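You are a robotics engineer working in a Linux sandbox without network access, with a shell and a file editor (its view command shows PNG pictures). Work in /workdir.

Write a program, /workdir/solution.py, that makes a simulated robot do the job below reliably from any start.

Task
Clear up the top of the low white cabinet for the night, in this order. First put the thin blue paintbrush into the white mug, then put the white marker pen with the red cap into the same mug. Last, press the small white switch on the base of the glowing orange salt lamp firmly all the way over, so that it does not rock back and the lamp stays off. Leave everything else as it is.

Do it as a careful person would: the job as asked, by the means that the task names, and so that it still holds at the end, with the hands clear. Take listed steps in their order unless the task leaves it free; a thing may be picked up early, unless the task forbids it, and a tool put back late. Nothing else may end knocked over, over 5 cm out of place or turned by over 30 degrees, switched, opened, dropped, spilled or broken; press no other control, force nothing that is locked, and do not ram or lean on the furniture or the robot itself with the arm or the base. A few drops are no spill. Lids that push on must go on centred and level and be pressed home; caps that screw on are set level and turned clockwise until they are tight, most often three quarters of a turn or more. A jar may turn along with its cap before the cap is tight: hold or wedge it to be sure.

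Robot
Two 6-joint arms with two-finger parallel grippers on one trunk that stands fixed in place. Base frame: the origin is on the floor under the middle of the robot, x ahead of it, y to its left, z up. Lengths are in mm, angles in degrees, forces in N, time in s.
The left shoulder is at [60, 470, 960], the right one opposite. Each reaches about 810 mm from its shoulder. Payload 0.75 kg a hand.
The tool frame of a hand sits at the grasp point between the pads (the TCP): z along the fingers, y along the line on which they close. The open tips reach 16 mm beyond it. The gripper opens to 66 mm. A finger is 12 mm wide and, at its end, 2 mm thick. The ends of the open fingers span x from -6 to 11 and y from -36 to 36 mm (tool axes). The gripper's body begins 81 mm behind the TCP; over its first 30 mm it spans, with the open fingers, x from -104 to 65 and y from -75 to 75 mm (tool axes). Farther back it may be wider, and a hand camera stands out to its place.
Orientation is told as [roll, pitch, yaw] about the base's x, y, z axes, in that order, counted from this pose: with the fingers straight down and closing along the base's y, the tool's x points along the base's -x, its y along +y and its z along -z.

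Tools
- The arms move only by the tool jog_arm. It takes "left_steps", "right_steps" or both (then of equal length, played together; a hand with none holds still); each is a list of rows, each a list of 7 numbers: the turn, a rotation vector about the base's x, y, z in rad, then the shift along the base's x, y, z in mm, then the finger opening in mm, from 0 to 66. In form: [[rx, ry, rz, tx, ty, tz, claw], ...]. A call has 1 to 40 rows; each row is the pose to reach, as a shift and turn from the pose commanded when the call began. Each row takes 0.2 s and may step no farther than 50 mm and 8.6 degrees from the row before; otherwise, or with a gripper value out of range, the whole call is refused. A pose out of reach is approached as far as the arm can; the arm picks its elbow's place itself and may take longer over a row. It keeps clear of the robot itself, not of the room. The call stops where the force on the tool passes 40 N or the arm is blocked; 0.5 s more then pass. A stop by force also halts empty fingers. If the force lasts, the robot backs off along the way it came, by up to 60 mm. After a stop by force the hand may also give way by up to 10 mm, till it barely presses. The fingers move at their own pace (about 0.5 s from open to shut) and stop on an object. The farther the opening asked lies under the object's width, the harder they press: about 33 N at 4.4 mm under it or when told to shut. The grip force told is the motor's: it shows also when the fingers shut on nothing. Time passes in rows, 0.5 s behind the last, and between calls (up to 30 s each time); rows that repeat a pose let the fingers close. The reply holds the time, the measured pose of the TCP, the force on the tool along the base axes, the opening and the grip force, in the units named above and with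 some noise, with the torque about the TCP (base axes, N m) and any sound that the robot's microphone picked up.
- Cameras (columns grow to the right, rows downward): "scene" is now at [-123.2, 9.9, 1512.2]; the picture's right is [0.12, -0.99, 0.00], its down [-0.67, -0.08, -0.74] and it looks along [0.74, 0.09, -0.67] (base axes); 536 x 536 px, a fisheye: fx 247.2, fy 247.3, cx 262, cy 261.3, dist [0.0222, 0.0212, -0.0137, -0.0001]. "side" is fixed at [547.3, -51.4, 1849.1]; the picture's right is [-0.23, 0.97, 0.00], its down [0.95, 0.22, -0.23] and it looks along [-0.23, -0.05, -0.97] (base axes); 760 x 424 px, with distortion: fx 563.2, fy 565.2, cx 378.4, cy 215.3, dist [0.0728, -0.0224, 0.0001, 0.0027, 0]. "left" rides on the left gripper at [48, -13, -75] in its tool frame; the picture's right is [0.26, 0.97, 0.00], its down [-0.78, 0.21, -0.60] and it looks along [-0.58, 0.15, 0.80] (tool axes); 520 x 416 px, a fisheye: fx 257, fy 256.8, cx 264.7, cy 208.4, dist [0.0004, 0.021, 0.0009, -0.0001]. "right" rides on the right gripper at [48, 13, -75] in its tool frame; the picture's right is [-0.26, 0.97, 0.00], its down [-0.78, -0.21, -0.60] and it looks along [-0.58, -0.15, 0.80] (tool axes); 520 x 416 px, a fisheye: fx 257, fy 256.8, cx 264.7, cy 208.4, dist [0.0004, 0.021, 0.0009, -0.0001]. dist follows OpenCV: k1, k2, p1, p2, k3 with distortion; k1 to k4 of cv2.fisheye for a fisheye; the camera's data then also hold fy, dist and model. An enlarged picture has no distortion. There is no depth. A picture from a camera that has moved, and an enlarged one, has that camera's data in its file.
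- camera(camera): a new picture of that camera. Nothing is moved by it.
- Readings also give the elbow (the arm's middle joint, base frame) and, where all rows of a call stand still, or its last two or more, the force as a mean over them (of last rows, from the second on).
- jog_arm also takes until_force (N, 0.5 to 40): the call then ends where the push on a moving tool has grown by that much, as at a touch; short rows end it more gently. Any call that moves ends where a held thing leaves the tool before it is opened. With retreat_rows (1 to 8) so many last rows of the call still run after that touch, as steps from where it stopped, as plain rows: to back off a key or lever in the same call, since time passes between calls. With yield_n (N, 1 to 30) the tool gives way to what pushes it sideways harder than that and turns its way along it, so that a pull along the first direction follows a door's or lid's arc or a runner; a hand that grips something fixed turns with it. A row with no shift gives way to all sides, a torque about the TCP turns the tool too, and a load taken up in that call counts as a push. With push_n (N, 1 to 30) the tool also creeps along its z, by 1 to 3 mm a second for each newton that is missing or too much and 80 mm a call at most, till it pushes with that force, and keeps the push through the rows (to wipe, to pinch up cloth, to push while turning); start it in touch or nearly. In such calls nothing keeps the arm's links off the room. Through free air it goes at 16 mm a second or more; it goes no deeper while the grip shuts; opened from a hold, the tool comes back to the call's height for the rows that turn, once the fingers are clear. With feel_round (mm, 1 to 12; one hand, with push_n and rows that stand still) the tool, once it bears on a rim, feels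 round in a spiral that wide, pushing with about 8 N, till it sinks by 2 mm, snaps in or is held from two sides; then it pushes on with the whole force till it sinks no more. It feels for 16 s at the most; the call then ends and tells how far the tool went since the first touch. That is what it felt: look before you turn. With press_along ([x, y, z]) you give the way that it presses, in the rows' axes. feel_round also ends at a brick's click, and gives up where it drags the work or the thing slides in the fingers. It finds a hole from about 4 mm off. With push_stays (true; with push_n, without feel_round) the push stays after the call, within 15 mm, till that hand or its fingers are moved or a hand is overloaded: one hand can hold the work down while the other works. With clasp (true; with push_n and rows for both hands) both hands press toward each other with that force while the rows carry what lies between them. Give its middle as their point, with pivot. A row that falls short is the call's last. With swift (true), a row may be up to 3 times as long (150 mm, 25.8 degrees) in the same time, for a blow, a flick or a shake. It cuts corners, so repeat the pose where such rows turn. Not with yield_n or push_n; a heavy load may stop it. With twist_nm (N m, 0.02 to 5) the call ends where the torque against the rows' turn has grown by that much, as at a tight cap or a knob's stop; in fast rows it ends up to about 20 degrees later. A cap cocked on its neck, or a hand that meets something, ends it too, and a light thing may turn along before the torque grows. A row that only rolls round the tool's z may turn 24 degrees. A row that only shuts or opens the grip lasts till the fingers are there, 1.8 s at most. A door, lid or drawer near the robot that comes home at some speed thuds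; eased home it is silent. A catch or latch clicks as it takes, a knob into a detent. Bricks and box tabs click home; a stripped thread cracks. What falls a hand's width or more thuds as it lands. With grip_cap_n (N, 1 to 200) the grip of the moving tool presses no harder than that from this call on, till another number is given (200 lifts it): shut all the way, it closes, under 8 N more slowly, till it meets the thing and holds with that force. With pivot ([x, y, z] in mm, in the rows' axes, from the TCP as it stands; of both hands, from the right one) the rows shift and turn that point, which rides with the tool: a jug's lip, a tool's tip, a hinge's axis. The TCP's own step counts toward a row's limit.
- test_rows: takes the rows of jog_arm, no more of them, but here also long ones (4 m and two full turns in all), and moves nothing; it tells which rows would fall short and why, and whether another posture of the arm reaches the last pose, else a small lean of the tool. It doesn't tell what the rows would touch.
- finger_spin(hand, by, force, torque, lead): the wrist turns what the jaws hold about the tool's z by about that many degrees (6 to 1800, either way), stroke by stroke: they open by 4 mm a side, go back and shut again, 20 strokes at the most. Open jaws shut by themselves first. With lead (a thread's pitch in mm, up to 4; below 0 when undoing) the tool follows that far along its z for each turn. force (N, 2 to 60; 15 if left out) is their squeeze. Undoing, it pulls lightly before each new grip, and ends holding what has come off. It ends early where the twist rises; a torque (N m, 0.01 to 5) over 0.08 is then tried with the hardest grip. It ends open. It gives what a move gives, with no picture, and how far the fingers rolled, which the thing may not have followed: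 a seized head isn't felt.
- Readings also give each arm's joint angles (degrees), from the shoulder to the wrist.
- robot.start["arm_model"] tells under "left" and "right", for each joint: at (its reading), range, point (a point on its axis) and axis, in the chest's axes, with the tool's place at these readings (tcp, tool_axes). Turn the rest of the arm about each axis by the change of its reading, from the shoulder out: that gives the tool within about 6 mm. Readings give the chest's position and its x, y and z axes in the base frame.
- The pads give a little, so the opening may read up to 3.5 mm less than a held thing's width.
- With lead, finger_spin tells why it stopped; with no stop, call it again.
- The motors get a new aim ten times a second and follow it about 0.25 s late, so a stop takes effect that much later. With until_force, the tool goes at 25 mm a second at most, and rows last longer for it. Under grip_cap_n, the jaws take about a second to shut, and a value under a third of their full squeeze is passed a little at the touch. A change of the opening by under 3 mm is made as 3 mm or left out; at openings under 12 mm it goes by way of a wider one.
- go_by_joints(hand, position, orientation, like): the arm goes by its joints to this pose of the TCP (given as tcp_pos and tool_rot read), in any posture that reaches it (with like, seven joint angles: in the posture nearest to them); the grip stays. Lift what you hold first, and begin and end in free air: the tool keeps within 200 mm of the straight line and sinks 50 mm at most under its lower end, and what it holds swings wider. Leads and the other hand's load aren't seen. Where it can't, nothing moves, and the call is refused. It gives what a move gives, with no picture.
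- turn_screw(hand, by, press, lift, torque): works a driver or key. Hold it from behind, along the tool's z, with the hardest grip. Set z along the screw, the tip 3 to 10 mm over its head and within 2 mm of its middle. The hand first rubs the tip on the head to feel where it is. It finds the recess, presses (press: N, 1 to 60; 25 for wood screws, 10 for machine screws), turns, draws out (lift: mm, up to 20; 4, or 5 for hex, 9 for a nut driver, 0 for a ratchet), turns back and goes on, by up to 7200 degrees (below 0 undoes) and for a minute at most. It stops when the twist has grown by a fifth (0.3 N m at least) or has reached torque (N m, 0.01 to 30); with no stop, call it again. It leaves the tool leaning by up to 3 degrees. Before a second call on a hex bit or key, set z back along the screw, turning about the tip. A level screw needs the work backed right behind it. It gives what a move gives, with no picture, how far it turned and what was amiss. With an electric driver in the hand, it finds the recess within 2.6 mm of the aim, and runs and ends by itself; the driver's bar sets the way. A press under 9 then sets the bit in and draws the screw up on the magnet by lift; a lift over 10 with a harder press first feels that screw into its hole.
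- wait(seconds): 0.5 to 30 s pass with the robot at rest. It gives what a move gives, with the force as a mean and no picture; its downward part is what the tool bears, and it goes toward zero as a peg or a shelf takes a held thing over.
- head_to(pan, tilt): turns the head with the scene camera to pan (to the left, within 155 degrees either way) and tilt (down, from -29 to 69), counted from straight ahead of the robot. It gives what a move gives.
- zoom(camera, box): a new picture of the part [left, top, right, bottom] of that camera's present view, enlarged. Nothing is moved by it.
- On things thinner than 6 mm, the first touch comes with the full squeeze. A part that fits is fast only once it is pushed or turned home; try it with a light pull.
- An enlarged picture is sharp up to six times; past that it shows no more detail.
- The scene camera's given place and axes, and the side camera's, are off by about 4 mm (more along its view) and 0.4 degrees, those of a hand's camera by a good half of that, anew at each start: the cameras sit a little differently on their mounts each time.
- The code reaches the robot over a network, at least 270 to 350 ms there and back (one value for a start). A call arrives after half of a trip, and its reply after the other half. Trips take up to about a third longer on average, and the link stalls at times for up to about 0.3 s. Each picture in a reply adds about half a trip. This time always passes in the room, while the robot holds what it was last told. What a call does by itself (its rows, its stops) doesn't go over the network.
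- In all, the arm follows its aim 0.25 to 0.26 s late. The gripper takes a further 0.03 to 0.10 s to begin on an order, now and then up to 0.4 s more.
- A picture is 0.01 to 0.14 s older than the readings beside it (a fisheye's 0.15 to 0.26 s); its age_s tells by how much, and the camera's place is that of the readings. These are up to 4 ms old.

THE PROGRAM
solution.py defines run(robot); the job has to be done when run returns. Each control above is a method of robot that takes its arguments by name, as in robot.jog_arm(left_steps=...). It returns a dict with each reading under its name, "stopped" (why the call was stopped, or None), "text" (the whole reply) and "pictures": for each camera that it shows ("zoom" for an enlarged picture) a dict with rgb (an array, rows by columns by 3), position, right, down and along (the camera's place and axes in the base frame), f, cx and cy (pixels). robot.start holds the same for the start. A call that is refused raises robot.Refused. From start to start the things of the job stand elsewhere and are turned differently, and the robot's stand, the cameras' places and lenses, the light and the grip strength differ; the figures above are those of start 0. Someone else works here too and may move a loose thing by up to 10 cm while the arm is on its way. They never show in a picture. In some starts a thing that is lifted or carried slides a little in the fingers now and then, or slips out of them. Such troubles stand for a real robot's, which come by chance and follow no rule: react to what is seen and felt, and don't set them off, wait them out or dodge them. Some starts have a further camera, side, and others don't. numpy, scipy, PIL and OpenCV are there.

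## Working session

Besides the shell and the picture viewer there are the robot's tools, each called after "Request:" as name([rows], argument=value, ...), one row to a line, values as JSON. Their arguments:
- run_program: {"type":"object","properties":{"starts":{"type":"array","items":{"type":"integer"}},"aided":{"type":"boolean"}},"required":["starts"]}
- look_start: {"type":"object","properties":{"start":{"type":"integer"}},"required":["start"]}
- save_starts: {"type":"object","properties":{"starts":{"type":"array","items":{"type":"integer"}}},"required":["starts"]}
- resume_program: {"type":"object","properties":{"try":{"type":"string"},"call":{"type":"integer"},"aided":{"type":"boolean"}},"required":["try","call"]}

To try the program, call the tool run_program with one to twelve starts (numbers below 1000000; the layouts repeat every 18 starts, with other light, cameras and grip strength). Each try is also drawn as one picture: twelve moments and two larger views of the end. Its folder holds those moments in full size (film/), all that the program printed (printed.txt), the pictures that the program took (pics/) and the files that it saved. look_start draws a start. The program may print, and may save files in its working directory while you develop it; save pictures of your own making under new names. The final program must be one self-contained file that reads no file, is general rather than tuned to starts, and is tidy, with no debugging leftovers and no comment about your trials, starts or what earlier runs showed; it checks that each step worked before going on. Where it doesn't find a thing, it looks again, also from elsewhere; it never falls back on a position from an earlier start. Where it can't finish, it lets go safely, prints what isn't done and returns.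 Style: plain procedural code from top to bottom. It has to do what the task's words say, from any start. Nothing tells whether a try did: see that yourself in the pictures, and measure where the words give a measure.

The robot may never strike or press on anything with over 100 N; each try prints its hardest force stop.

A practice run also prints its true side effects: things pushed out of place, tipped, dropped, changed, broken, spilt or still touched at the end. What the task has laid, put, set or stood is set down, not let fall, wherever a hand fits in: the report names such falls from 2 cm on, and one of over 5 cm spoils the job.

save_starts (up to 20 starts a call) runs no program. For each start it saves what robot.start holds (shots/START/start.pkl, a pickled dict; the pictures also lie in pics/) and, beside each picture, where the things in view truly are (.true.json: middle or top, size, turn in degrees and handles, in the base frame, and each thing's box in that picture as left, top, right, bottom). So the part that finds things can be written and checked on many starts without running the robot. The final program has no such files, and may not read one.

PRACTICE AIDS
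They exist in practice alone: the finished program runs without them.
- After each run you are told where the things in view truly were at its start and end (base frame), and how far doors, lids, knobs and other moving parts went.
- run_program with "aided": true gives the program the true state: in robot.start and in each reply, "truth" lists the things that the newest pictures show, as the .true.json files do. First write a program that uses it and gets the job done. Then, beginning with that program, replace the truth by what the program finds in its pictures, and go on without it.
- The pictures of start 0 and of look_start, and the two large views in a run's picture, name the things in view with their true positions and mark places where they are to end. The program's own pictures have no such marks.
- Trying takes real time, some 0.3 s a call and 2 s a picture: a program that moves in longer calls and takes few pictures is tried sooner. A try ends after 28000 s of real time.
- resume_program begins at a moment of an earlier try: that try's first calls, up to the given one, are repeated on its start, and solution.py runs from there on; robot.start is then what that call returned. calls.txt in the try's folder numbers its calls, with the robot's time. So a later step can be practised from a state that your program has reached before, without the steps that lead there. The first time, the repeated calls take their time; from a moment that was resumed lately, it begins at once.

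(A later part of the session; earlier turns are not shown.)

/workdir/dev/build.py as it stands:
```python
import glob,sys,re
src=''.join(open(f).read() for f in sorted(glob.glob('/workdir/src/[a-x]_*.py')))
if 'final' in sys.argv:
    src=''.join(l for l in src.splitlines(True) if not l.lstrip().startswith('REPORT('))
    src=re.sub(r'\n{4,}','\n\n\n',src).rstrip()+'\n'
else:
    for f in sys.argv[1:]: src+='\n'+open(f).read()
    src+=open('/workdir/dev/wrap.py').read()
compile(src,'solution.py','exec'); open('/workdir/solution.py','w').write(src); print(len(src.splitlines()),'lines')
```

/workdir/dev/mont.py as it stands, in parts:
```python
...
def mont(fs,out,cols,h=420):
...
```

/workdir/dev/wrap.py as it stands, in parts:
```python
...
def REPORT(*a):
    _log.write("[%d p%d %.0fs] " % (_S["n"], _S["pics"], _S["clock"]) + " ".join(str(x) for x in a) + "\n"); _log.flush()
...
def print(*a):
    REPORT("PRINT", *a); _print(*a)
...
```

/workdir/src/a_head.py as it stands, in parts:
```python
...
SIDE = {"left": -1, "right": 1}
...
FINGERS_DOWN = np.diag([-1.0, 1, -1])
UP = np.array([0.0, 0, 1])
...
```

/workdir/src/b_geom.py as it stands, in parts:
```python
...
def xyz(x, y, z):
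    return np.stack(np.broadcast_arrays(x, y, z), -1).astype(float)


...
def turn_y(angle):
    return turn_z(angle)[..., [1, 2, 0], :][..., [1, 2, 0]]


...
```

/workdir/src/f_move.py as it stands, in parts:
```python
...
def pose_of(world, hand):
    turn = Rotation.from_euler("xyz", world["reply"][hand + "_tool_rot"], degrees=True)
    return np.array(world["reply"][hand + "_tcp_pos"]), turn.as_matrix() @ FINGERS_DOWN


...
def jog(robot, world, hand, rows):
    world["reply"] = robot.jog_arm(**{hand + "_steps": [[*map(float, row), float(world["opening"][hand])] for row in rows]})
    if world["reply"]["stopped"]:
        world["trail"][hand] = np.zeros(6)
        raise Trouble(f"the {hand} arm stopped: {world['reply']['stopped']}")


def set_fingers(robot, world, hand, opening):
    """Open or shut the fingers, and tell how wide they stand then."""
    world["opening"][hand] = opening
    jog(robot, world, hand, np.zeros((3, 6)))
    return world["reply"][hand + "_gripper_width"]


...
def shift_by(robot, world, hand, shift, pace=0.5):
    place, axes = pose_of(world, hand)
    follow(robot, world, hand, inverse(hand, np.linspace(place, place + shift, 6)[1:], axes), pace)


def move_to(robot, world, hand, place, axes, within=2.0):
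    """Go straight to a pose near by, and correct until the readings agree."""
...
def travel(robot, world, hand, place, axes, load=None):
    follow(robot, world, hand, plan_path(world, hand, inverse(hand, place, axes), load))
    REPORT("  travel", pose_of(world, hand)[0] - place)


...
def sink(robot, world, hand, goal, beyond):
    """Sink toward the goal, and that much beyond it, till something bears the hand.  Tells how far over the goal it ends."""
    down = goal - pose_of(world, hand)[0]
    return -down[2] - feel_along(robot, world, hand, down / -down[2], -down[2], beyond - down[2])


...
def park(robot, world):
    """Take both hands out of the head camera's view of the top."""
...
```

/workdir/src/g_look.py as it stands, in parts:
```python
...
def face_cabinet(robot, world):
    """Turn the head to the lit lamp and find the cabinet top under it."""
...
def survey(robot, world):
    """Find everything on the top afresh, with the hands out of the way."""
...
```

Request:
run_program(starts=[2,19,21,27,23,31], aided=true)

```text
start 2: the program ran to its end; ended at 71 s after 53 calls; force stops 1, the hardest at 40 N; side effects: salt lamp is still touched; picture: runs/014_start2/film.png
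truly, at the start (base frame, mm): art brush middle [611.0, 215.0, 745.0], turned 83.0 degrees; mug middle [597.0, -214.0, 787.0], turned 74.0 degrees; marker pen middle [514.0, -98.0, 749.0], turned -10.0 degrees; lamp switch middle [570.0, 25.0, 764.0], slid to 5.0 (shut -5.0, open 5.0); lid middle [740.0, -260.0, 950.0], turned 90.0 degrees; salt lamp middle [639.0, 20.0, 840.0], turned 90.0 degrees; water bottle middle [740.0, -260.0, 846.0], turned 90.0 degrees; spray bottle middle [720.0, -380.0, 875.0], turned 150.0 degrees; spray bottle trigger middle [752.0, -398.0, 965.0], turned to -0.0 degrees (shut 0.0, open 20.0)
truly, at the end (base frame, mm): art brush middle [611.0, 215.0, 745.0], turned 83.0 degrees; mug middle [597.0, -214.0, 787.0], turned 74.0 degrees; marker pen middle [514.0, -98.0, 749.0], turned -10.0 degrees; lamp switch middle [571.0, 22.0, 764.0], slid to 5.0 (shut -5.0, open 5.0); salt lamp middle [640.0, 18.0, 840.0], turned 91.0 degrees; salt lamp cord middle [743.0, 208.0, 755.0]; water bottle middle [740.0, -260.0, 846.0], turned 90.0 degrees; lid middle [740.0, -260.0, 950.0], turned 90.0 degrees; salt lamp plug middle [838.0, 260.0, 860.0], turned -90.0 degrees; spray bottle middle [720.0, -380.0, 875.0], turned 150.0 degrees
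truly, parts that move: lamp switch slides from -5 (shut) to 5 (open) mm: 5 at the start, 5 to 5 on the way, 5 at the end; spray bottle trigger turns from 0 (shut) to 20 (open) degrees: -0 at the start, -0 to -0 on the way, -0 at the end
forward room 5.6 [ 5.4 -6.3  0.7]
retouch 0.6
CRASH ine 783, in follow
    jog(robot, world, hand, np.hstack([Rotation.from_matrix(axes[rows] @ axes[first].T).as_rotvec(), places[rows] - places[first]]))
    ~~~^^^^^^^^^^^^^^^^^^^^^^^^^^^^^^^^^^^^^^^^^^^^^^^^^^^^^^^^^^^^^^^^^^^^^^^^^^^^^^^^^^^^^^^^^^^^^^^^^^^^^^^^^^^^^^^^^^^^^^^^^^^^^
  File "solution.py", line 758, in jog
    raise Trouble(f"the {hand} arm stopped: {world['reply']['stopped']}")
<run_path>.Trouble: the left arm stopped: stopped in row 1 (left hand): the force on the tool passed its limit at 40 N (the readings are from after the stop); the commanded pose is now the measured one

calls 53 pics 9 sim 71 s real 70 s

start 19: the program ran to its end; ended at 77 s after 61 calls; force stops 1, the hardest at 40 N; side effects: salt lamp is still touched; salt lamp switch is still touched; picture: runs/014_start19/film.png
truly, at the start (base frame, mm): art brush middle [468.0, 324.0, 745.0], turned -105.0 degrees; mug middle [593.0, -187.0, 787.0], turned 148.0 degrees; marker pen middle [524.0, -43.0, 749.0], turned 99.0 degrees; lamp switch middle [570.0, 25.0, 764.0], slid to 5.0 (shut -5.0, open 5.0)
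truly, at the end (base frame, mm): art brush middle [468.0, 324.0, 745.0], turned -105.0 degrees; mug middle [593.0, -187.0, 787.0], turned 148.0 degrees; marker pen middle [524.0, -43.0, 749.0], turned 99.0 degrees; lamp switch middle [570.0, 14.0, 764.0], slid to -5.0 (shut -5.0, open 5.0); salt lamp middle [639.0, 20.0, 840.0], turned 90.0 degrees; salt lamp cord middle [743.0, 209.0, 755.0]; water bottle middle [740.0, -260.0, 846.0], turned 90.0 degrees; lid middle [740.0, -260.0, 950.0], turned 90.0 degrees; salt lamp plug middle [838.0, 260.0, 860.0], turned -90.0 degrees; spray bottle middle [720.0, -380.0, 875.0], turned 150.0 degrees
truly, parts that move: lamp switch slides from -5 (shut) to 5 (open) mm: 5 at the start, -5 to 5 on the way, -5 at the end
forward room 9.9 [ 8.4 -6.2  2. ]
retouch 0.2
CRASH ine 783, in follow
    jog(robot, world, hand, np.hstack([Rotation.from_matrix(axes[rows] @ axes[first].T).as_rotvec(), places[rows] - places[first]]))
    ~~~^^^^^^^^^^^^^^^^^^^^^^^^^^^^^^^^^^^^^^^^^^^^^^^^^^^^^^^^^^^^^^^^^^^^^^^^^^^^^^^^^^^^^^^^^^^^^^^^^^^^^^^^^^^^^^^^^^^^^^^^^^^^^
  File "solution.py", line 758, in jog
    raise Trouble(f"the {hand} arm stopped: {world['reply']['stopped']}")
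<run_path>.Trouble: the left arm stopped: stopped in row 1 (left hand): the force on the tool passed its limit at 40 N (the readings are from after the stop); the commanded pose is now the measured one

calls 61 pics 11 sim 77 s real 76 s

start 21: the program ran to its end; ended at 51 s after 37 calls; force stops 1, the hardest at 40 N; side effects: salt lamp is still touched; picture: runs/014_start21/film.png
truly, at the start (base frame, mm): art brush middle [324.0, 152.0, 745.0], turned 97.0 degrees; mug middle [344.0, -378.0, 787.0], turned -156.0 degrees; marker pen middle [381.0, -214.0, 749.0], turned 17.0 degrees; lamp switch middle [420.0, -25.0, 764.0], slid to 5.0 (shut -5.0, open 5.0); lid middle [590.0, -310.0, 950.0], turned 90.0 degrees; salt lamp middle [489.0, -30.0, 840.0], turned 90.0 degrees; water bottle middle [590.0, -310.0, 846.0], turned 90.0 degrees; spray bottle middle [570.0, -430.0, 875.0], turned 150.0 degrees
truly, at the end (base frame, mm): art brush middle [324.0, 152.0, 745.0], turned 97.0 degrees; mug middle [344.0, -378.0, 787.0], turned -156.0 degrees; marker pen middle [381.0, -214.0, 749.0], turned 17.0 degrees; lamp switch middle [420.0, -25.0, 764.0], slid to 5.0 (shut -5.0, open 5.0); salt lamp middle [489.0, -30.0, 840.0], turned 90.0 degrees; salt lamp cord middle [593.0, 159.0, 755.0]; water bottle middle [590.0, -310.0, 846.0], turned 90.0 degrees; salt lamp plug middle [688.0, 210.0, 860.0], turned -90.0 degrees; lid middle [590.0, -310.0, 950.0], turned 90.0 degrees; spray bottle middle [570.0, -430.0, 875.0], turned 150.0 degrees
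truly, parts that move: lamp switch slides from -5 (shut) to 5 (open) mm: 5 at the start, 5 to 5 on the way, 5 at the end
CRASH e 783, in follow
    jog(robot, world, hand, np.hstack([Rotation.from_matrix(axes[rows] @ axes[first].T).as_rotvec(), places[rows] - places[first]]))
    ~~~^^^^^^^^^^^^^^^^^^^^^^^^^^^^^^^^^^^^^^^^^^^^^^^^^^^^^^^^^^^^^^^^^^^^^^^^^^^^^^^^^^^^^^^^^^^^^^^^^^^^^^^^^^^^^^^^^^^^^^^^^^^^^
  File "solution.py", line 758, in jog
    raise Trouble(f"the {hand} arm stopped: {world['reply']['stopped']}")
<run_path>.Trouble: the right arm stopped: stopped in row 1 (right hand): the force on the tool passed its limit at 40 N (the readings are from after the stop); the commanded pose is now the measured one

calls 37 pics 8 sim 51 s real 49 s

start 27: the program ran to its end; ended at 70 s after 56 calls; force stops 0; side effects: none; picture: runs/014_start27/film.png
truly, at the start (base frame, mm): art brush middle [272.0, 185.0, 745.0], turned -28.0 degrees; mug middle [732.0, -167.0, 787.0], turned 106.0 degrees; marker pen middle [561.0, -1.0, 749.0], turned 39.0 degrees; lamp switch middle [456.0, 138.0, 764.0], slid to 5.0 (shut -5.0, open 5.0); salt lamp middle [508.0, 183.0, 840.0], turned 135.0 degrees; salt lamp cord middle [449.0, 390.0, 755.0]; salt lamp plug middle [479.0, 494.0, 860.0], turned -45.0 degrees
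truly, at the end (base frame, mm): art brush middle [272.0, 185.0, 745.0], turned -28.0 degrees; mug middle [732.0, -167.0, 787.0], turned 106.0 degrees; marker pen middle [561.0, -1.0, 749.0], turned 39.0 degrees; lamp switch middle [463.0, 131.0, 764.0], slid to -5.0 (shut -5.0, open 5.0); salt lamp middle [508.0, 183.0, 840.0], turned 135.0 degrees; salt lamp cord middle [449.0, 390.0, 755.0]; water bottle middle [778.0, 57.0, 846.0], turned 135.0 degrees; lid middle [778.0, 57.0, 950.0], turned 135.0 degrees; salt lamp plug middle [479.0, 494.0, 860.0], turned -45.0 degrees; spray bottle middle [849.0, -42.0, 875.0], turned -165.0 degrees
truly, parts that move: lamp switch slides from -5 (shut) to 5 (open) mm: 5 at the start, -5 to 5 on the way, -5 at the end
forward room 17.9 [13.8 11.4  0.9]
retouch -0.4
calls 56 pics 10 sim 70 s real 72 s

start 23: the program ran to its end; ended at 80 s after 61 calls; force stops 0; side effects: none; picture: runs/014_start23/film.png
truly, at the start (base frame, mm): art brush middle [513.0, 300.0, 745.0], turned -93.0 degrees; mug middle [552.0, -398.0, 787.0], turned 129.0 degrees; marker pen middle [522.0, -222.0, 749.0], turned 108.0 degrees; lamp switch middle [570.0, 25.0, 764.0], slid to 5.0 (shut -5.0, open 5.0); lid middle [740.0, -260.0, 950.0], turned 90.0 degrees; salt lamp middle [639.0, 20.0, 840.0], turned 90.0 degrees; water bottle middle [740.0, -260.0, 846.0], turned 90.0 degrees; spray bottle middle [720.0, -380.0, 875.0], turned 150.0 degrees; spray bottle trigger middle [752.0, -398.0, 965.0], turned to -0.0 degrees (shut 0.0, open 20.0)
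truly, at the end (base frame, mm): art brush middle [513.0, 300.0, 745.0], turned -93.0 degrees; mug middle [552.0, -398.0, 787.0], turned 129.0 degrees; marker pen middle [522.0, -222.0, 749.0], turned 108.0 degrees; lamp switch middle [570.0, 15.0, 764.0], slid to -5.0 (shut -5.0, open 5.0); salt lamp middle [639.0, 20.0, 840.0], turned 90.0 degrees; salt lamp cord middle [743.0, 209.0, 755.0]; water bottle middle [740.0, -260.0, 846.0], turned 90.0 degrees; lid middle [740.0, -260.0, 950.0], turned 90.0 degrees; salt lamp plug middle [838.0, 260.0, 860.0], turned -90.0 degrees; spray bottle middle [720.0, -380.0, 875.0], turned 150.0 degrees
truly, parts that move: lamp switch slides from -5 (shut) to 5 (open) mm: 5 at the start, -5 to 5 on the way, -5 at the end; spray bottle trigger turns from 0 (shut) to 20 (open) degrees: -0 at the start, -0 to -0 on the way, -0 at the end
forward room 25.6 [25.5  1.5  0.7]
retouch 0.3
calls 61 pics 10 sim 80 s real 67 s

start 31: the program ran to its end; ended at 66 s after 53 calls; force stops 0; side effects: none; picture: runs/014_start31/film.png
truly, at the start (base frame, mm): art brush middle [486.0, -13.0, 745.0], turned -133.0 degrees; mug middle [521.0, -590.0, 787.0], turned 1.0 degrees; marker pen middle [542.0, -466.0, 749.0], turned 50.0 degrees; lamp switch middle [520.0, -225.0, 764.0], slid to 5.0 (shut -5.0, open 5.0); salt lamp middle [589.0, -230.0, 840.0], turned 90.0 degrees
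truly, at the end (base frame, mm): art brush middle [486.0, -13.0, 745.0], turned -133.0 degrees; mug middle [521.0, -590.0, 787.0], turned 1.0 degrees; marker pen middle [542.0, -466.0, 749.0], turned 50.0 degrees; lamp switch middle [520.0, -235.0, 764.0], slid to -5.0 (shut -5.0, open 5.0); salt lamp middle [589.0, -230.0, 840.0], turned 90.0 degrees; salt lamp cord middle [693.0, -41.0, 755.0]; water bottle middle [690.0, -510.0, 846.0], turned 90.0 degrees; lid middle [690.0, -510.0, 950.0], turned 90.0 degrees; salt lamp plug middle [788.0, 10.0, 860.0], turned -90.0 degrees; spray bottle middle [670.0, -630.0, 875.0], turned 150.0 degrees
truly, parts that move: lamp switch slides from -5 (shut) to 5 (open) mm: 5 at the start, -5 to 5 on the way, -5 at the end
forward room 15.4 [15.5  1.4  0. ]
retouch -0.0
calls 53 pics 10 sim 66 s real 59 s
```

```bash
cd /workdir && for s in 2 19 21 27 23 31; do echo == $s; awk '/switch plan/{f=1} f' runs/014_start$s/log.txt | cut -c1-150 | grep -v -e truth -e survey -e "mug fit" -e path -e '^ ' -e Traceback| sed 's/  */ /g' | head -44; done
```

```text
== 2
[9 p5 11s] switch plan [(np.float64(0.82), 'left', 51, -15), (np.float64(1.04), 'right', 51, 15)]
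[11 p5 25s] travel [ -2.94 6.23 -13.98]
[12 p6 25s] switch [576.54 18.41 176.56 -3.01 1. ] 0.78
[13 p6 27s] move [ 0.94 0.83 -1.38]
[14 p7 27s] switch [577.27 17.42 178.07 -3.11 -0.31] 0.74
[15 p7 29s] move [-0.06 -0.03 -0.26]
[17 p7 31s] feel 13.1 3.9 [ 1.48 -0.81 0. ] [-13.1, 13.1, 8.2]
[18 p7 33s] feel 11.9 1.2 [ 1.97 -1.22 0. ] [-5.6, 5.7, 5.4]
[19 p7 34s] feel 7.8 4.1 [ 1.66 -0.62 0. ] [-7.9, 7.6, 6.3]
[20 p7 35s] feel 6.0 1.8 [ 2.66 -0.92 0. ] [-12.4, 12.2, 8.8]
[21 p7 36s] feel 5.9 0.1 [ 3.26 -1.42 0.01] [-7.8, 7.5, 8.8]
[22 p7 37s] feel 5.7 0.2 [ 4.16 -1.82 0.01] [-11.4, 12.6, 10.9]
[24 p8 38s] switch touch 5.7 
[27 p8 42s] feel 2.0 0.5 [-0.06 -1.8 0.6 ] [-19.2, 18.0, 10.4]
[28 p8 43s] feel 2.4 -0.4 [-0.2 -6.01 0.9 ] [-21.6, 16.4, 10.6]
[29 p8 44s] PRINT forward room 5.6 [ 5.4 -6.3 0.7]
[31 p9 46s] move [ 0.9 8.5 -12.2]
[32 p9 47s] move [-1.3 -1.5 0.6]
[33 p9 48s] move [-2.2 -3.4 1.2]
[34 p9 50s] move [-0.7 -0.7 -0.4]
[36 p9 52s] feel 15.2 2.4 [2.64 3.74 0.23] [-12.0, 9.2, 6.4]
[37 p9 53s] feel 11.6 3.6 [4.01 4.31 0.3 ] [-5.7, 1.7, 3.8]
[38 p9 54s] feel 10.0 1.6 [4.56 4.56 0.33] [-14.5, 15.5, 8.3]
[39 p9 55s] feel 7.0 3.0 [5.35 4.45 0.35] [-12.5, 13.3, 7.3]
[40 p9 56s] feel 5.1 1.8 [5.98 4.78 0.38] [-12.5, 13.1, 7.5]
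[41 p9 57s] feel 3.7 1.4 [6.43 4.83 0.4 ] [-7.9, 6.9, 6.7]
[42 p9 58s] feel -0.0 3.7 [6.3 5.3 0.41] [-11.9, 12.8, 8.1]
[43 p9 59s] feel 0.5 -0.5 [6.92 4.32 0.4 ] [-16.1, 14.8, 13.2]
[44 p9 60s] feel 0.6 -0.1 [7.12 3.92 0.39] [-15.5, 12.2, 12.7]
[45 p9 62s] PRINT retouch 0.6
[45 p9 62s] 
[47 p9 64s] feel 3.3 3.3 [-1.87 0.06 -0.3 ] [-13.1, 16.1, 7.9]
[48 p9 65s] feel 1.6 1.7 [-1.72 0.06 -0.1 ] [-16.3, 19.1, 10.5]
[49 p9 66s] feel -1.3 2.9 [-1.22 0.04 0.1 ] [-18.9, 22.4, 11.7]
[50 p9 67s] feel -1.6 0.3 [-1.21 0.04 0. ] [-19.5, 22.4, 12.3]
[51 p9 68s] feel -2.5 1.0 [-0.97 0.03 -0.2 ] [-22.3, 26.2, 14.5]
[52 p9 69s] feel -5.3 2.8 [ 0.12 -0. -0.2 ] [-24.0, 26.5, 13.8]
[53 p9 71s] TEXT jog_arm ['stops so far: 1, the hardest at 40 N', 'stopped in row 1 (left hand): the force on the tool passed its limit at 40 N (the r

== 19
[9 p5 12s] switch plan [(np.float64(0.44), 'left', 48, -9), (np.float64(0.55), 'right', 48, 9)]
[11 p5 26s] travel [ -0.8 2.51 -15.75]
[12 p6 26s] switch [578.25 24.6 178.64 1.16 -4.86] 0.87
[13 p6 28s] move [ 0.54 1.75 -1.38]
[14 p6 29s] move [ 1.94 -0.05 0.52]
[15 p6 30s] move [-0.96 -0.55 -1.88]
[16 p6 31s] move [-1.26 0.05 -2.38]
[17 p7 31s] switch [582.04 26.87 176.99 -0.6 -2.62] 0.85
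[18 p7 33s] move [-0.42 0.44 3.48]
[19 p7 34s] move [ 0.98 -1.36 1.18]
[20 p7 35s] move [ 1.08 0.14 -2.22]
[21 p7 36s] move [-0.82 3.24 -5.02]
[22 p8 36s] switch [584.9 30.13 175.59 -6.45 0.92] 0.63
[23 p8 38s] move [-2.09 -1.4 1.53]
[24 p8 39s] move [ 1.41 -1.9 3.93]
[25 p8 40s] move [1.71 0.3 3.23]
[26 p8 41s] move [ 0.01 2.8 -1.77]
[27 p9 41s] switch [586.29 28.76 175.72 -8.96 0.03] 0.67
[28 p9 43s] move [-0.84 -1.29 -0.56]
[30 p9 45s] feel 13.0 2.5 [-0.57 -1.58 -0.11] [-13.6, 15.2, 7.4]
[31 p9 46s] feel 11.7 1.3 [ 0.08 -2.05 -0.11] [-13.8, 15.6, 7.7]
[32 p9 47s] feel 11.6 0.1 [ 0.58 -2.95 -0.14] [-9.2, 10.7, 8.7]
[33 p9 48s] feel 11.8 -0.2 [ 1.18 -3.74 -0.16] [-4.9, 5.7, 9.0]
[34 p9 49s] feel 11.7 0.1 [ 1.68 -4.24 -0.17] [-12.0, 13.0, 11.6]
[36 p10 50s] switch touch 11.7 
[39 p10 54s] feel 0.3 2.4 [0.22 2.97 0.5 ] [-18.7, 18.7, 8.7]
[40 p10 55s] feel -1.2 1.5 [0.1 1.29 1.4 ] [-18.7, 19.2, 7.9]
[41 p10 56s] feel -2.0 0.7 [-0.24 -3.26 2.2 ] [-24.1, 20.3, 10.5]
[42 p10 57s] feel -1.9 -0.1 [-0.59 -7.86 2.2 ] [-25.8, 20.7, 10.3]
[43 p10 58s] PRINT forward room 9.9 [ 8.4 -6.2 2. ]
[45 p11 60s] move [ 3.9 8.9 -8.2]
[46 p11 61s] move [ 0. 0.2 -1.3]
[48 p11 63s] feel 11.5 9.6 [-0.5 -1.62 0.02] [-12.4, 15.2, 6.3]
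[49 p11 64s] feel 8.7 2.8 [-0.5 -1.99 0.02] [-11.7, 13.5, 7.8]
[50 p11 65s] feel 5.1 3.6 [-0.8 -1.55 0.02] [-12.7, 14.8, 7.0]
[51 p11 66s] feel 1.9 3.2 [-0.6 -1.52 0.02] [-13.2, 15.9, 7.4]
[52 p11 67s] feel 0.2 1.7 [-0.2 -2.2 0.02] [-13.4, 15.7, 8.9]
[53 p11 68s] feel -0.1 0.3 [ 0.4 -2.2 0.02] [-9.8, 10.2, 7.8]
[54 p11 70s] feel 0.2 -0.3 [ 1. -2.9 0.03] [-12.9, 15.0, 11.5]
[55 p11 71s] PRINT retouch 0.2
[55 p11 71s] 
[57 p11 73s] TEXT jog_arm ['heard: click']
[57 p11 73s] feel 10.1 3.9 [ 0.94 -0.07 -0.8 ] [-15.1, 20.0, 8.2]
[58 p11 74s] feel 8.5 1.6 [ 1.16 -0.09 -0.7 ] [-14.2, 21.2, 7.7]
== 21
[9 p5 11s] switch plan [(np.float64(0.23), 'left', 45, -6), (np.float64(0.02), 'right', 45, 0)]
[11 p5 24s] travel [ -1.14 -5.37 -11.89]
[12 p6 24s] switch [424.35 -20.1 179.03 1.8 -4.64] 0.9
[13 p6 26s] move [ 0.81 1.59 -1.84]
[14 p6 27s] move [ 1.51 0.39 -2.34]
[15 p6 28s] move [ 1.81 -2.41 0.26]
[16 p6 29s] move [-2.19 0.89 0.36]
[17 p7 29s] switch [423.38 -21.81 180.66 1.66 -5. ] 0.85
[18 p7 31s] move [-0.27 -0.19 1.34]
[20 p7 33s] feel 15.3 2.5 [1.09 1.12 0.02] [-6.0, -11.1, 5.9]
[21 p7 34s] feel 12.3 3.0 [0.86 1. 0.02] [-7.1, -12.7, 6.5]
[22 p7 35s] feel 9.5 2.8 [1.23 0.88 0.02] [-6.4, -12.5, 6.5]
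[23 p7 36s] feel 6.4 3.1 [1. 0.66 0.02] [-7.2, -13.3, 6.4]
[24 p7 38s] feel 5.3 1.1 [1.19 1.45 0.02] [-4.3, -6.3, 6.1]
[25 p7 38s] feel 4.0 1.3 [1.67 1.64 0.03] [-8.5, -11.1, 10.1]
[26 p7 40s] feel 4.0 0.0 [1.97 2.14 0.04] [-6.5, -9.4, 10.8]
[28 p8 41s] switch touch 4.0 
[31 p8 44s] feel 1.1 2.6 [ 0.01 -1.08 0.1 ] [-9.6, -14.7, 6.6]
[32 p8 46s] feel -1.6 2.7 [ 0.01 -0.81 0.1 ] [-10.8, -15.3, 6.7]
[33 p8 47s] feel -5.9 4.3 [ 0.01 -0.96 0.1 ] [-9.5, -15.7, 6.8]
[34 p8 48s] feel -6.7 0.8 [ 0.01 -0.87 0. ] [-13.0, -18.1, 9.6]
[35 p8 49s] feel -7.4 0.7 [-0.01 0.62 0.5 ] [-17.2, -22.8, 11.1]
[36 p8 50s] feel -8.4 1.0 [-0.03 2.61 1. ] [-22.4, -26.9, 15.2]
[37 p8 51s] TEXT jog_arm ['stops so far: 1, the hardest at 40 N', 'stopped in row 1 (right hand): the force on the tool passed its limit at 40 N (the 

== 27
[9 p5 12s] switch plan [(np.float64(0.14), 'left', 45, -3), (np.float64(0.61), 'right', 48, 3)]
[11 p5 24s] travel [ -1.52 4.56 -10.17]
[12 p6 24s] switch [463.86 129.46 222.82 -5.43 -4.99] 0.93
[13 p6 26s] move [-0.51 -0.61 -0.67]
[14 p7 26s] switch [463.16 132.14 221.65 -3.78 -4.99] 0.95
[15 p7 28s] move [ 1.21 0.48 -5.05]
[16 p7 29s] move [ 1.01 0.98 -1.15]
[18 p7 31s] feel 15.8 4.6 [-0.49 -0.9 0.06] [-3.8, 6.1, 5.6]
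[19 p7 32s] feel 11.0 4.8 [-1.07 -0.19 0.06] [-9.4, 13.4, 7.2]
[20 p7 33s] feel 7.4 3.6 [-1.11 -0.93 0.09] [-11.7, 17.4, 5.6]
[21 p7 34s] feel 5.5 1.9 [-0.83 -1.25 0.09] [-10.1, 15.9, 7.0]
[22 p7 35s] feel 5.4 0.1 [-0.43 -1.75 0.09] [-11.9, 18.6, 10.3]
[23 p7 36s] feel 5.6 -0.2 [-0.33 -1.86 0.09] [-10.7, 15.1, 14.0]
[25 p8 37s] switch touch 5.6 
[28 p8 41s] feel -0.9 8.1 [-0.35 0.39 0.2 ] [9.2, -17.6, -4.6]
[29 p8 42s] feel -1.9 1.1 [-0.43 0.49 -0.2 ] [8.8, -19.7, -4.7]
[30 p8 43s] feel -4.4 2.4 [-0.43 0.49 0.1 ] [10.0, -21.1, -5.5]
[31 p8 44s] feel -8.4 4.0 [-0.92 1.03 0.3 ] [8.4, -18.7, -6.2]
[32 p8 45s] feel -8.6 0.2 [-0.6 0.67 0.3 ] [6.8, -20.1, -4.3]
[33 p8 46s] feel -9.1 0.5 [-0.01 0.01 0.5 ] [6.7, -19.4, -4.1]
[34 p8 47s] feel -9.9 0.7 [ 0.34 -0.38 0.7 ] [7.2, -22.2, -4.6]
[35 p8 48s] PRINT forward room 17.9 [13.8 11.4 0.9]
[37 p9 50s] move [ 1.1 7. -7.5]
[38 p9 51s] move [ 0.8 -1.7 1.3]
[39 p9 52s] move [-0.9 -0.2 0.6]
[41 p9 54s] feel 11.9 5.6 [ 0.22 -0.48 0. ] [-8.5, 12.2, 5.8]
[42 p9 55s] feel 9.7 2.2 [-0.08 -0.31 -0.01] [-7.6, 10.0, 6.2]
[43 p9 56s] feel 6.4 3.3 [-0.12 -0.44 -0.01] [-12.1, 16.6, 5.8]
[44 p9 57s] feel 5.3 1.1 [ 0.93 -3.35 0.01] [2.9, -6.4, 2.7]
[45 p9 58s] feel 3.7 1.6 [ 1.06 -3.46 0.01] [-0.3, -2.2, 5.0]
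[46 p9 59s] feel 0.9 2.8 [ 0.94 -2.79 0.01] [-1.9, 1.0, 6.1]
[47 p9 60s] feel -0.3 1.2 [ 0.89 -2.8 0.01] [-12.8, 16.6, 10.0]
[48 p9 61s] feel -0.4 0.1 [ 1.38 -3.2 0.03] [-15.6, 20.3, 12.5]
[49 p9 62s] PRINT retouch -0.4
[49 p9 62s] 
[50 p9 64s] TEXT jog_arm ['heard: click']
[51 p9 64s] feel 6.9 3.5 [ 0.82 0.73 -1.5 ] [-13.3, 19.5, 8.6]
[52 p9 66s] feel 6.0 0.8 [ 2.98 2.65 -1.5 ] [-16.2, 23.8, 10.4]
[53 p9 67s] feel 5.5 0.6 [ 3.11 2.76 -1.7 ] [-19.8, 26.2, 12.7]
[55 p10 68s] switch pushed 
== 23
[9 p5 12s] switch plan [(np.float64(0.68), 'left', 51, -12), (np.float64(0.8), 'right', 48, 15)]
[11 p5 25s] travel [ -3.11 5.87 -15.28]
[12 p6 25s] switch [564.85 21.47 180.82 -4.77 -4.99] 0.8
[13 p6 27s] move [ 0.92 -2.31 -0.15]
[14 p6 28s] move [ 0.32 -0.41 -2.55]
[15 p6 30s] move [-0.88 1.19 -3.65]
[16 p6 31s] move [-1.08 1.39 -3.65]
[17 p7 31s] switch [564.14 22.56 181.76 -3.53 -4.97] 0.78
[18 p7 33s] move [4.19 0.58 8.09]
[19 p7 34s] move [-1.01 -1.92 0.39]
[20 p7 35s] move [-0.01 -1.02 0.29]
[22 p7 37s] feel 12.5 8.4 [0.19 0.5 0.02] [-7.4, 7.3, 6.3]
[23 p7 38s] feel 10.8 1.7 [0.39 0.23 0.01] [-4.2, 3.7, 5.0]
[24 p7 39s] feel 7.4 3.4 [0.09 0.39 0.02] [-3.8, 2.6, 7.1]
[25 p7 40s] feel 4.5 2.9 [0.19 0.66 0.03] [-7.3, 7.5, 7.5]
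[26 p7 41s] feel 4.3 0.2 [0.19 0.26 0.01] [-10.0, 9.5, 11.4]
[27 p7 42s] feel 4.3 -0.0 [ 0.19 -0.34 -0.01] [-11.2, 8.4, 12.6]
[29 p8 44s] switch touch 4.3 
[32 p8 47s] feel -2.5 7.7 [-0.06 1.88 0.5 ] [-12.6, 15.3, 10.5]
[33 p8 48s] feel -5.0 2.5 [-0.05 1.5 0.9 ] [-13.9, 16.6, 9.9]
[34 p8 50s] feel -8.1 3.1 [-0.05 1.71 0.7 ] [-14.8, 16.3, 10.2]
[35 p8 51s] feel -11.3 3.2 [-0.05 1.71 0.8 ] [-13.9, 15.2, 10.4]
[36 p8 52s] feel -14.5 3.2 [-0.08 2.61 0.9 ] [-14.9, 15.6, 9.8]
[37 p8 53s] feel -17.6 3.1 [-0.02 0.81 0.7 ] [-15.5, 16.8, 9.6]
[37 p8 53s] PRINT forward room 25.6 [25.5 1.5 0.7]
[39 p9 55s] move [ -1.6 2.3 -13.3]
[40 p9 56s] move [-1.5 -0.8 -2. ]
[41 p9 57s] move [-0.2 0.4 0.5]
[43 p9 59s] feel 19.3 4.1 [ 2.19 -3.18 0.08] [-0.2, -1.6, 4.9]
[44 p9 60s] feel 13.7 5.7 [ 1.63 -1.57 0.05] [-6.7, 7.0, 6.3]
[45 p9 62s] feel 9.7 4.0 [ 0.89 -0.59 0.02] [-12.5, 15.1, 8.4]
[46 p9 63s] feel 6.7 3.0 [ 1.07 -0.23 0.01] [-12.9, 14.9, 7.8]
[47 p9 64s] feel 3.9 2.8 [ 1.14 -0.18 0.01] [-12.8, 13.9, 8.1]
[48 p9 65s] feel 1.6 2.3 [ 1.32 -0.33 0.02] [-13.5, 14.9, 8.2]
[49 p9 66s] feel 0.4 1.2 [ 1.5 -0.51 0.02] [-12.8, 15.0, 9.0]
[50 p9 67s] feel 0.3 0.1 [ 2. -1.11 0.04] [-9.4, 11.3, 8.9]
[51 p9 68s] PRINT retouch 0.3
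[51 p9 68s] 
[53 p9 71s] TEXT jog_arm ['heard: click']
[53 p9 71s] feel 9.4 2.4 [ 2. 0.06 -2.3 ] [-13.9, 20.5, 7.9]
[54 p9 72s] feel 6.9 2.5 [ 1.82 0.06 -2.2 ] [-14.4, 20.6, 9.0]
[55 p9 73s] feel 3.9 3.0 [ 1.73 0.05 -2.3 ] [-14.1, 20.7, 9.1]
[56 p9 74s] feel 2.7 1.3 [ 3.49 0.11 -2.2 ] [-13.9, 23.4, 9.0]
[57 p9 75s] feel 2.2 0.5 [ 6.28 0.19 -2.3 ] [-14.6, 25.0, 9.0]
== 31
[9 p5 9s] switch plan [(np.float64(30.21), 'left', 54, -21), (np.float64(0.05), 'right', 48, 0)]
[11 p5 22s] travel [-2.03 -1.78 -9.08]
[12 p6 22s] switch [ 522.75 -233.98 179.73 -4.85 -4.74] 0.89
[13 p6 24s] move [ 0.1 -1.15 0.54]
[14 p7 24s] switch [ 522.71 -233.88 179.81 -4.14 -4.98] 0.79
[15 p7 26s] move [-0.65 0.48 -1.07]
[17 p7 28s] feel 12.1 2.9 [ 0.89 -0.27 0.03] [-8.4, -4.5, 7.3]
[18 p7 29s] feel 9.1 3.0 [ 0.81 -0.61 0.04] [-7.7, -5.7, 8.0]
[19 p7 30s] feel 7.0 2.1 [ 0.75 -0.57 0.03] [-7.8, -5.3, 9.0]
[20 p7 31s] feel 7.0 0.0 [2.95 0.33 0.08] [-6.5, -5.8, 9.6]
[21 p7 32s] feel 6.9 0.0 [4.65 0.83 0.11] [-6.3, -5.1, 10.9]
[23 p8 33s] switch touch 6.9 
[26 p8 37s] feel 0.0 2.9 [ 0. 1.13 -0.1 ] [-10.2, -6.1, 7.3]
[27 p8 38s] feel -2.4 2.4 [0. 1.43 0.2 ] [-9.4, -5.2, 7.1]
[28 p8 39s] feel -6.2 3.8 [0. 1.05 0.1 ] [-9.0, -5.5, 8.0]
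[29 p8 40s] feel -6.7 0.5 [0. 1.45 0. ] [-16.6, -6.5, 10.6]
[30 p8 41s] feel -7.4 0.7 [ 0.01 2.25 -0.1 ] [-27.1, -11.1, 16.8]
[31 p8 42s] PRINT forward room 15.4 [15.5 1.4 0. ]
[33 p9 44s] move [ 0.3 -0.6 -4.2]
[34 p9 45s] move [-1.1 -1.5 -1.2]
[35 p9 46s] move [-0.7 1.3 0.4]
[37 p9 48s] feel 12.2 2.7 [ 1.22 -1.67 0.15] [-8.7, -5.1, 7.0]
[38 p9 49s] feel 9.5 2.6 [ 1.73 -0.01 0.06] [-4.7, -3.6, 6.0]
[39 p9 50s] feel 6.0 3.5 [ 1.91 -0.28 0.08] [-7.8, -5.0, 7.7]
[40 p9 51s] feel 2.8 3.2 [ 2.2 -0.48 0.11] [-7.1, -4.8, 7.0]
[41 p9 52s] feel 0.3 2.5 [ 2.31 -0.22 0.09] [-9.0, -4.9, 7.7]
[42 p9 53s] feel -0.1 0.4 [ 4.3 -0.49 0.18] [-7.7, -7.5, 8.3]
[43 p9 54s] feel -0.0 -0.1 [ 5.3 -0.3 0.2] [-7.6, -4.6, 9.6]
[44 p9 56s] PRINT retouch -0.0
[44 p9 56s] 
[45 p9 57s] TEXT jog_arm ['heard: click']
[46 p9 58s] feel 4.7 2.3 [-3.26 0.01 -1.7 ] [9.0, 7.9, -10.5]
[47 p9 59s] feel 2.8 1.9 [-4.36 0.01 -2.1 ] [9.9, 8.2, -9.4]
[48 p9 60s] feel 0.8 2.0 [-4.15 0.01 -1.9 ] [9.9, 9.3, -11.4]
[49 p9 61s] feel 0.6 0.2 [-5.25 0.02 -1.2 ] [10.7, 11.9, -11.3]
[50 p9 62s] feel 0.3 0.3 [-5.35 0.02 -1.1 ] [9.5, 11.4, -13.2]
[52 p10 63s] switch pushed 
```

```bash
cd /workdir && for s in 2 19 21 27 23 31; do ls runs/014_start$s/pics | grep -v json | tr '\n' ' '; echo; done; cat dev/mont.py
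```

```text
000_left.png 000_right.png 000_scene.png 000_side.png 005_scene.png 007_scene.png 008_zoom.png 009_zoom.png 010_zoom.png 015_left.png 017_left.png 029_left.png 036_left.png 
000_left.png 000_right.png 000_scene.png 000_side.png 005_scene.png 007_scene.png 008_zoom.png 009_zoom.png 010_zoom.png 014_left.png 020_left.png 026_left.png 032_left.png 042_left.png 052_left.png 
000_left.png 000_right.png 000_scene.png 000_side.png 005_scene.png 007_scene.png 008_zoom.png 009_zoom.png 010_zoom.png 014_right.png 020_right.png 033_right.png 
000_left.png 000_right.png 000_scene.png 000_side.png 005_scene.png 007_scene.png 008_zoom.png 009_zoom.png 010_zoom.png 015_left.png 017_left.png 030_left.png 043_left.png 066_left.png 
000_left.png 000_right.png 000_scene.png 000_side.png 005_scene.png 007_scene.png 008_zoom.png 009_zoom.png 010_zoom.png 015_left.png 021_left.png 035_left.png 046_left.png 072_left.png 
000_left.png 000_right.png 000_scene.png 000_side.png 005_scene.png 007_scene.png 008_zoom.png 009_zoom.png 010_zoom.png 015_right.png 017_right.png 028_right.png 038_right.png 062_right.png 
import sys,cv2,numpy as np,os
def mont(fs,out,cols,h=420):
    ims=[]
    for f in fs:
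        i=cv2.imread(f) if isinstance(f,str) else f
        i=cv2.resize(i,(int(i.shape[1]*h/i.shape[0]),h),interpolation=cv2.INTER_AREA if i.shape[0]>h else cv2.INTER_LINEAR)
        if isinstance(f,str): cv2.putText(i,os.path.basename(f)[:-4],(4,14),0,0.5,(0,255,0),1)
        ims.append(i)
    rows=[np.hstack(ims[k:k+cols]) for k in range(0,len(ims),cols)]
    W=max(r.shape[1] for r in rows)
    cv2.imwrite(out,np.vstack([np.pad(r,((0,0),(0,W-r.shape[1]),(0,0))) for r in rows]))
if __name__=='__main__':
    mont(sys.argv[4:],sys.argv[1],int(sys.argv[2]),int(sys.argv[3]))
```

```bash
cd /workdir && python3 - <<'E'
import sys; sys.path.insert(0,'dev')
from mont import mont
import cv2
L=[(2,'017_left','029_left','036_left'),(19,'032_left','042_left','052_left'),(23,'021_left','035_left','046_left'),(31,'017_right','028_right','038_right')]
ims=[]
for s,*fs in L:
    for f in fs:
        i=cv2.imread(f'runs/014_start{s}/pics/{f}.png')[110:310,130:400].copy(); i=cv2.resize(i,None,fx=2,fy=2,interpolation=cv2.INTER_CUBIC); cv2.putText(i,f'{s} {f}',(4,16),0,0.6,(0,255,0),2); ims.append(i)
mont(ims,'v/a.png',3,360)
E
```

```text
(no output)
```

View /workdir/v/a.png

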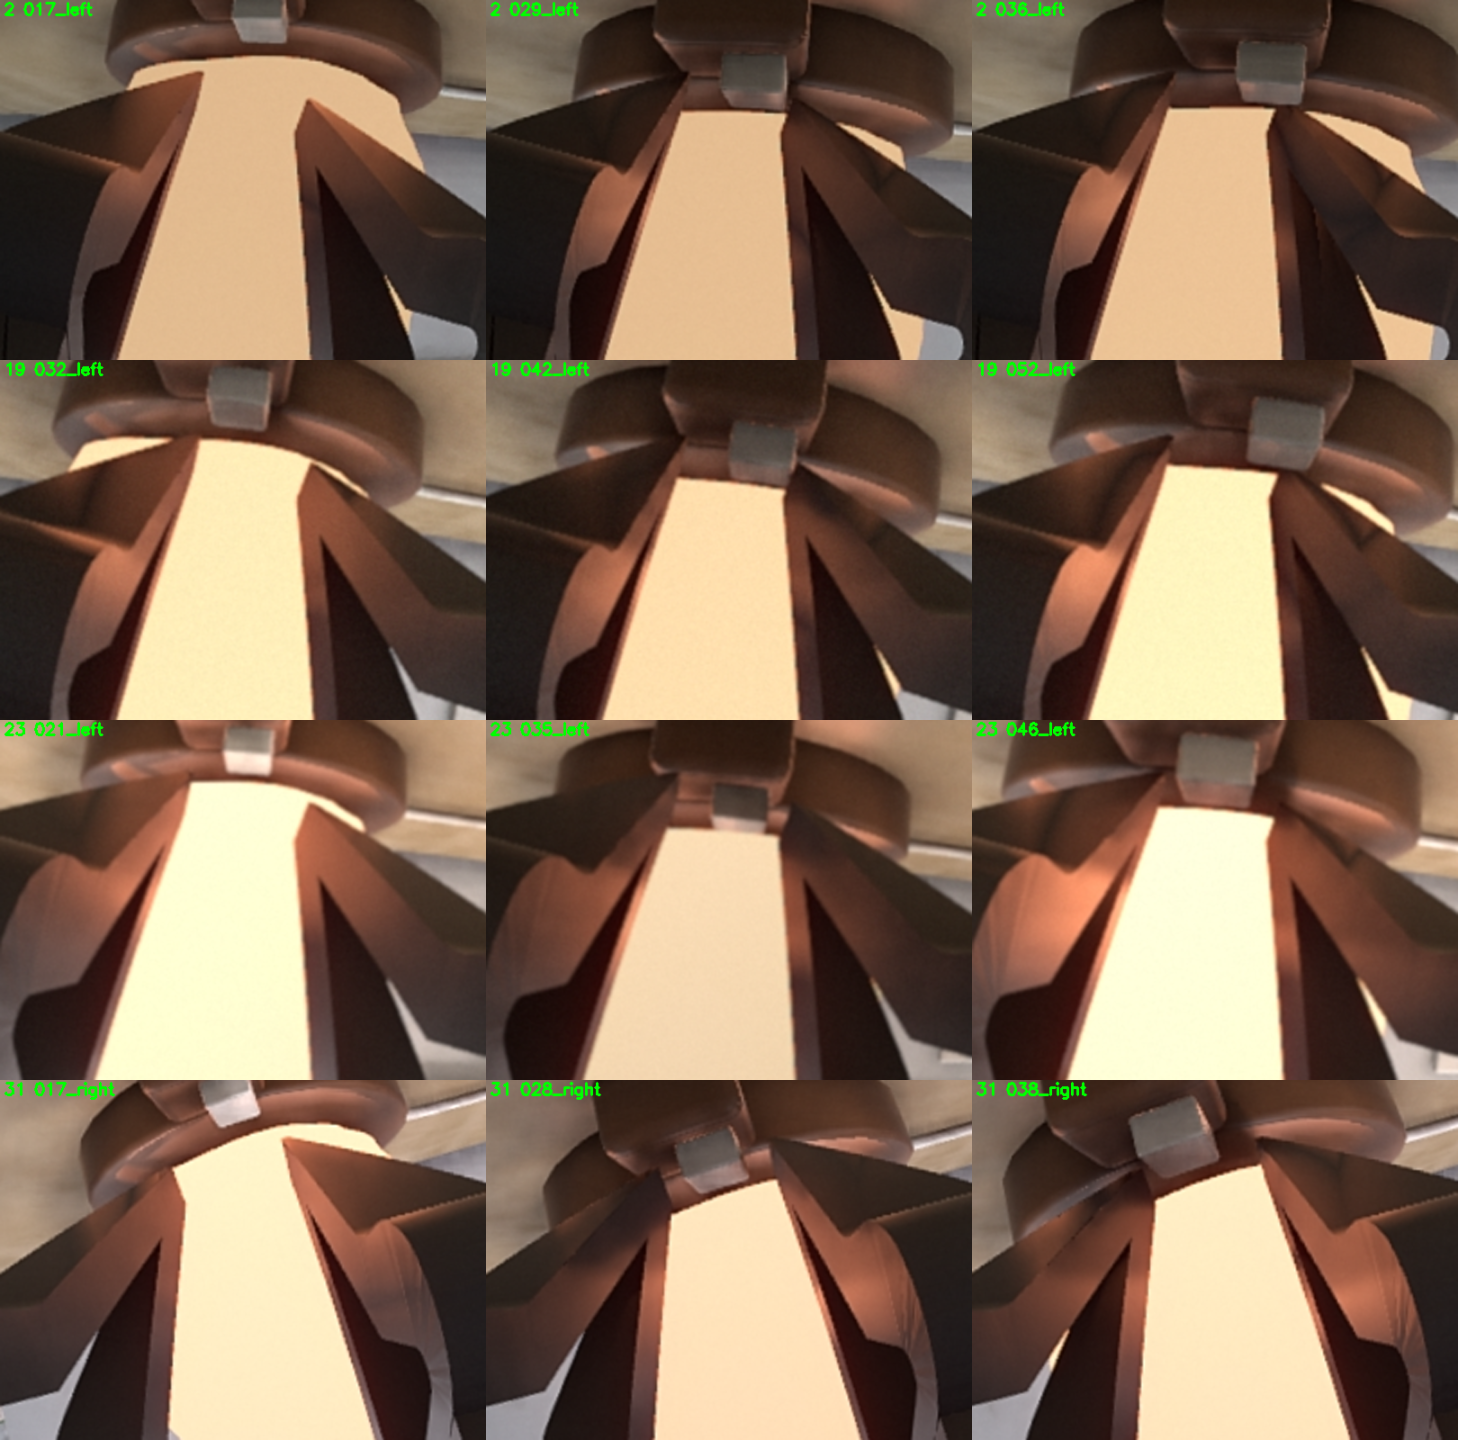

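```bash
cd /workdir && grep -l push_n runs/*/calls.txt dev/*.py 2>/dev/null; ls runs/014_start2; head -c 600 runs/014_start2/calls.txt; ls dev; python3 - <<'E'
import json
T=json.load(open('/workdir/shots/0/pics/000_scene.true.json')) if True else None
for t in (T if isinstance(T,list) else T.get('things',T)):
    if 'lamp' in t['name']: print(t)
E
```

```text
calls.txt
film
film.png
log.txt
m009_survey.pkl
m009_survey.png
pics
printed.txt
solution.py
1 3.7 s jog_arm
2 7.6 s jog_arm
3 9.3 s head_to
4 9.7 s camera
5 11.3 s head_to
6 11.7 s camera
7 12.6 s zoom
8 13.1 s zoom
9 13.7 s zoom
10 16.9 s jog_arm
11 24.9 s jog_arm
12 25.3 s camera
13 27.1 s jog_arm
14 27.5 s camera
15 29.2 s jog_arm
16 30.3 s jog_arm
17 31.4 s jog_arm
18 32.6 s jog_arm
19 33.7 s jog_arm
20 34.7 s jog_arm
21 35.8 s jog_arm
22 37.0 s jog_arm
23 38.0 s jog_arm
24 38.4 s camera
25 39.7 s jog_arm
26 40.8 s jog_arm
27 41.9 s jog_arm
28 42.9 s jog_arm
29 44.0 s jog_arm
30 44.4 s camera
31 45.9 s jog_arm
32 47.2 s jog_arm
33 48.4 s jog_arm
34 49.5 s jog_arm
35 50.6 s jog_arbase.py
build.py
e1.py
e2.py
e3.py
e4.py
kin.py
lib.py
mont.py
ov.py
show.py
t1.py
t2.py
t3.py
t4.py
v1.py
v2.py
wrap.py
x1.py
x2.py
{'name': 'lamp switch', 'centre': [470.0, 25.0, 764.0], 'handles': [[470.0, 25.0, 765.0]], 'moves': 'slides', 'axis': [0.0, 1.0, 0.0], 'now': 5.0, 'shut_open': [-5.0, 5.0]}
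{'name': 'salt lamp', 'centre': [539.0, 20.0, 840.0], 'size': [140.0, 163.0, 200.0], 'yaw': 90.0, 'tilt': 0, 'foot_top_z': [740.0, 940.0], 'box': [261, 252, 296, 310]}
{'name': 'salt lamp cord', 'centre': [643.0, 209.0, 755.0], 'corners': [[560.0, 91.0, 750.0], [560.0, 91.0, 750.0], [728.0, 261.0, 780.0], [727.0, 261.0, 765.0]], 'top_z': 830.0}
{'name': 'salt lamp plug', 'centre': [738.0, 260.0, 860.0], 'size': [36.0, 40.0, 43.0], 'yaw': -90.0, 'tilt': 90, 'foot_top_z': [840.0, 880.0]}
```

```bash
cd /workdir && cat > dev/x3.py <<'E'
def press(robot, world, hand, way, n, rows):
    p0 = pose_of(world, hand)[0]; t0 = world["reply"]["clock"]
    world["reply"] = r = robot.jog_arm(**{hand + "_steps": [[0, 0, 0, 0, 0, 0, float(world["opening"][hand])]] * rows}, push_n=n, press_along=[float(v) for v in way])
    REPORT("press", way, n, rows, "moved", pose_of(world, hand)[0] - p0, "z", round(pose_of(world, hand)[0][2], 1), "t", round(r["clock"] - t0, 1), r[hand + "_contact_force"], r["stopped"])
    return r
def run(robot):
    world = {"reply": robot.start, "shift": np.zeros(3), "held": None, "trail": {hand: np.zeros(6) for hand in SIDE},
             "opening": {hand: robot.start[hand + "_gripper_width"] for hand in SIDE}}
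    park(robot, world)
    face_cabinet(robot, world)
    survey(robot, world)
    hand = "left"
    set_fingers(robot, world, hand, 24)
    for spot, pitch in ((world["tab"] * [1, 1, 0] + [-40, 0, 760], 45), (xyz(400, 420, 760), 0)):
        axes = turn_y(-pitch) @ FINGERS_DOWN
        travel(robot, world, hand, spot + 50 * UP, axes)
        move_to(robot, world, hand, spot + 24 * UP, axes)
        REPORT("feel height", sink(robot, world, hand, spot, 16), pose_of(world, hand)[0])
        for n, rows in ((2, 1), (2, 5), (4, 10), (1, 15)):
            shift_by(robot, world, hand, 35 * UP)
            move_to(robot, world, hand, spot + 24 * UP, axes)
            r = press(robot, world, hand, -UP, n, rows)
            if rows == 1: REPORT(r["text"])
            press(robot, world, hand, -UP, n, rows)
            jog(robot, world, hand, np.zeros((3, 6)))
            REPORT("after", pose_of(world, hand)[0] - spot, world["reply"][hand + "_contact_force"])
        shift_by(robot, world, hand, 35 * UP)
        press(robot, world, hand, xyz(0, -1, 0), 3, 5)
        press(robot, world, hand, xyz(0, 1, 0), 3, 5)
        press(robot, world, hand, xyz(-1, 0, 0), 3, 5)
E
python3 dev/build.py dev/x3.py
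```

```text
1191 lines
```

Request:
run_program(starts=[23], aided=true)

```text
start 23: the program ran to its end; ended at 157 s after 92 calls; force stops 0; side effects: none; picture: runs/015_start23/film.png
truly, at the start (base frame, mm): art brush middle [513.0, 300.0, 745.0], turned -93.0 degrees; mug middle [552.0, -398.0, 787.0], turned 129.0 degrees; marker pen middle [522.0, -222.0, 749.0], turned 108.0 degrees; lamp switch middle [570.0, 25.0, 764.0], slid to 5.0 (shut -5.0, open 5.0); lid middle [740.0, -260.0, 950.0], turned 90.0 degrees; salt lamp middle [639.0, 20.0, 840.0], turned 90.0 degrees; water bottle middle [740.0, -260.0, 846.0], turned 90.0 degrees; spray bottle middle [720.0, -380.0, 875.0], turned 150.0 degrees; spray bottle trigger middle [752.0, -398.0, 965.0], turned to -0.0 degrees (shut 0.0, open 20.0)
truly, at the end (base frame, mm): art brush middle [513.0, 300.0, 745.0], turned -93.0 degrees; mug middle [552.0, -398.0, 787.0], turned 129.0 degrees; marker pen middle [522.0, -222.0, 749.0], turned 108.0 degrees; lamp switch middle [570.0, 25.0, 764.0], slid to 5.0 (shut -5.0, open 5.0); salt lamp cord middle [743.0, 209.0, 755.0]
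truly, parts that move: lamp switch slides from -5 (shut) to 5 (open) mm: 5 at the start, 5 to 5 on the way, 5 at the end; spray bottle trigger turns from 0 (shut) to 20 (open) degrees: -0 at the start, -0 to -0 on the way, -0 at the end; left cabinet door turns from 0 (shut) to 105 (open) degrees: 0 at the start, 0 to 0 on the way, 0 at the end
calls 92 pics 5 sim 156 s real 124 s
```

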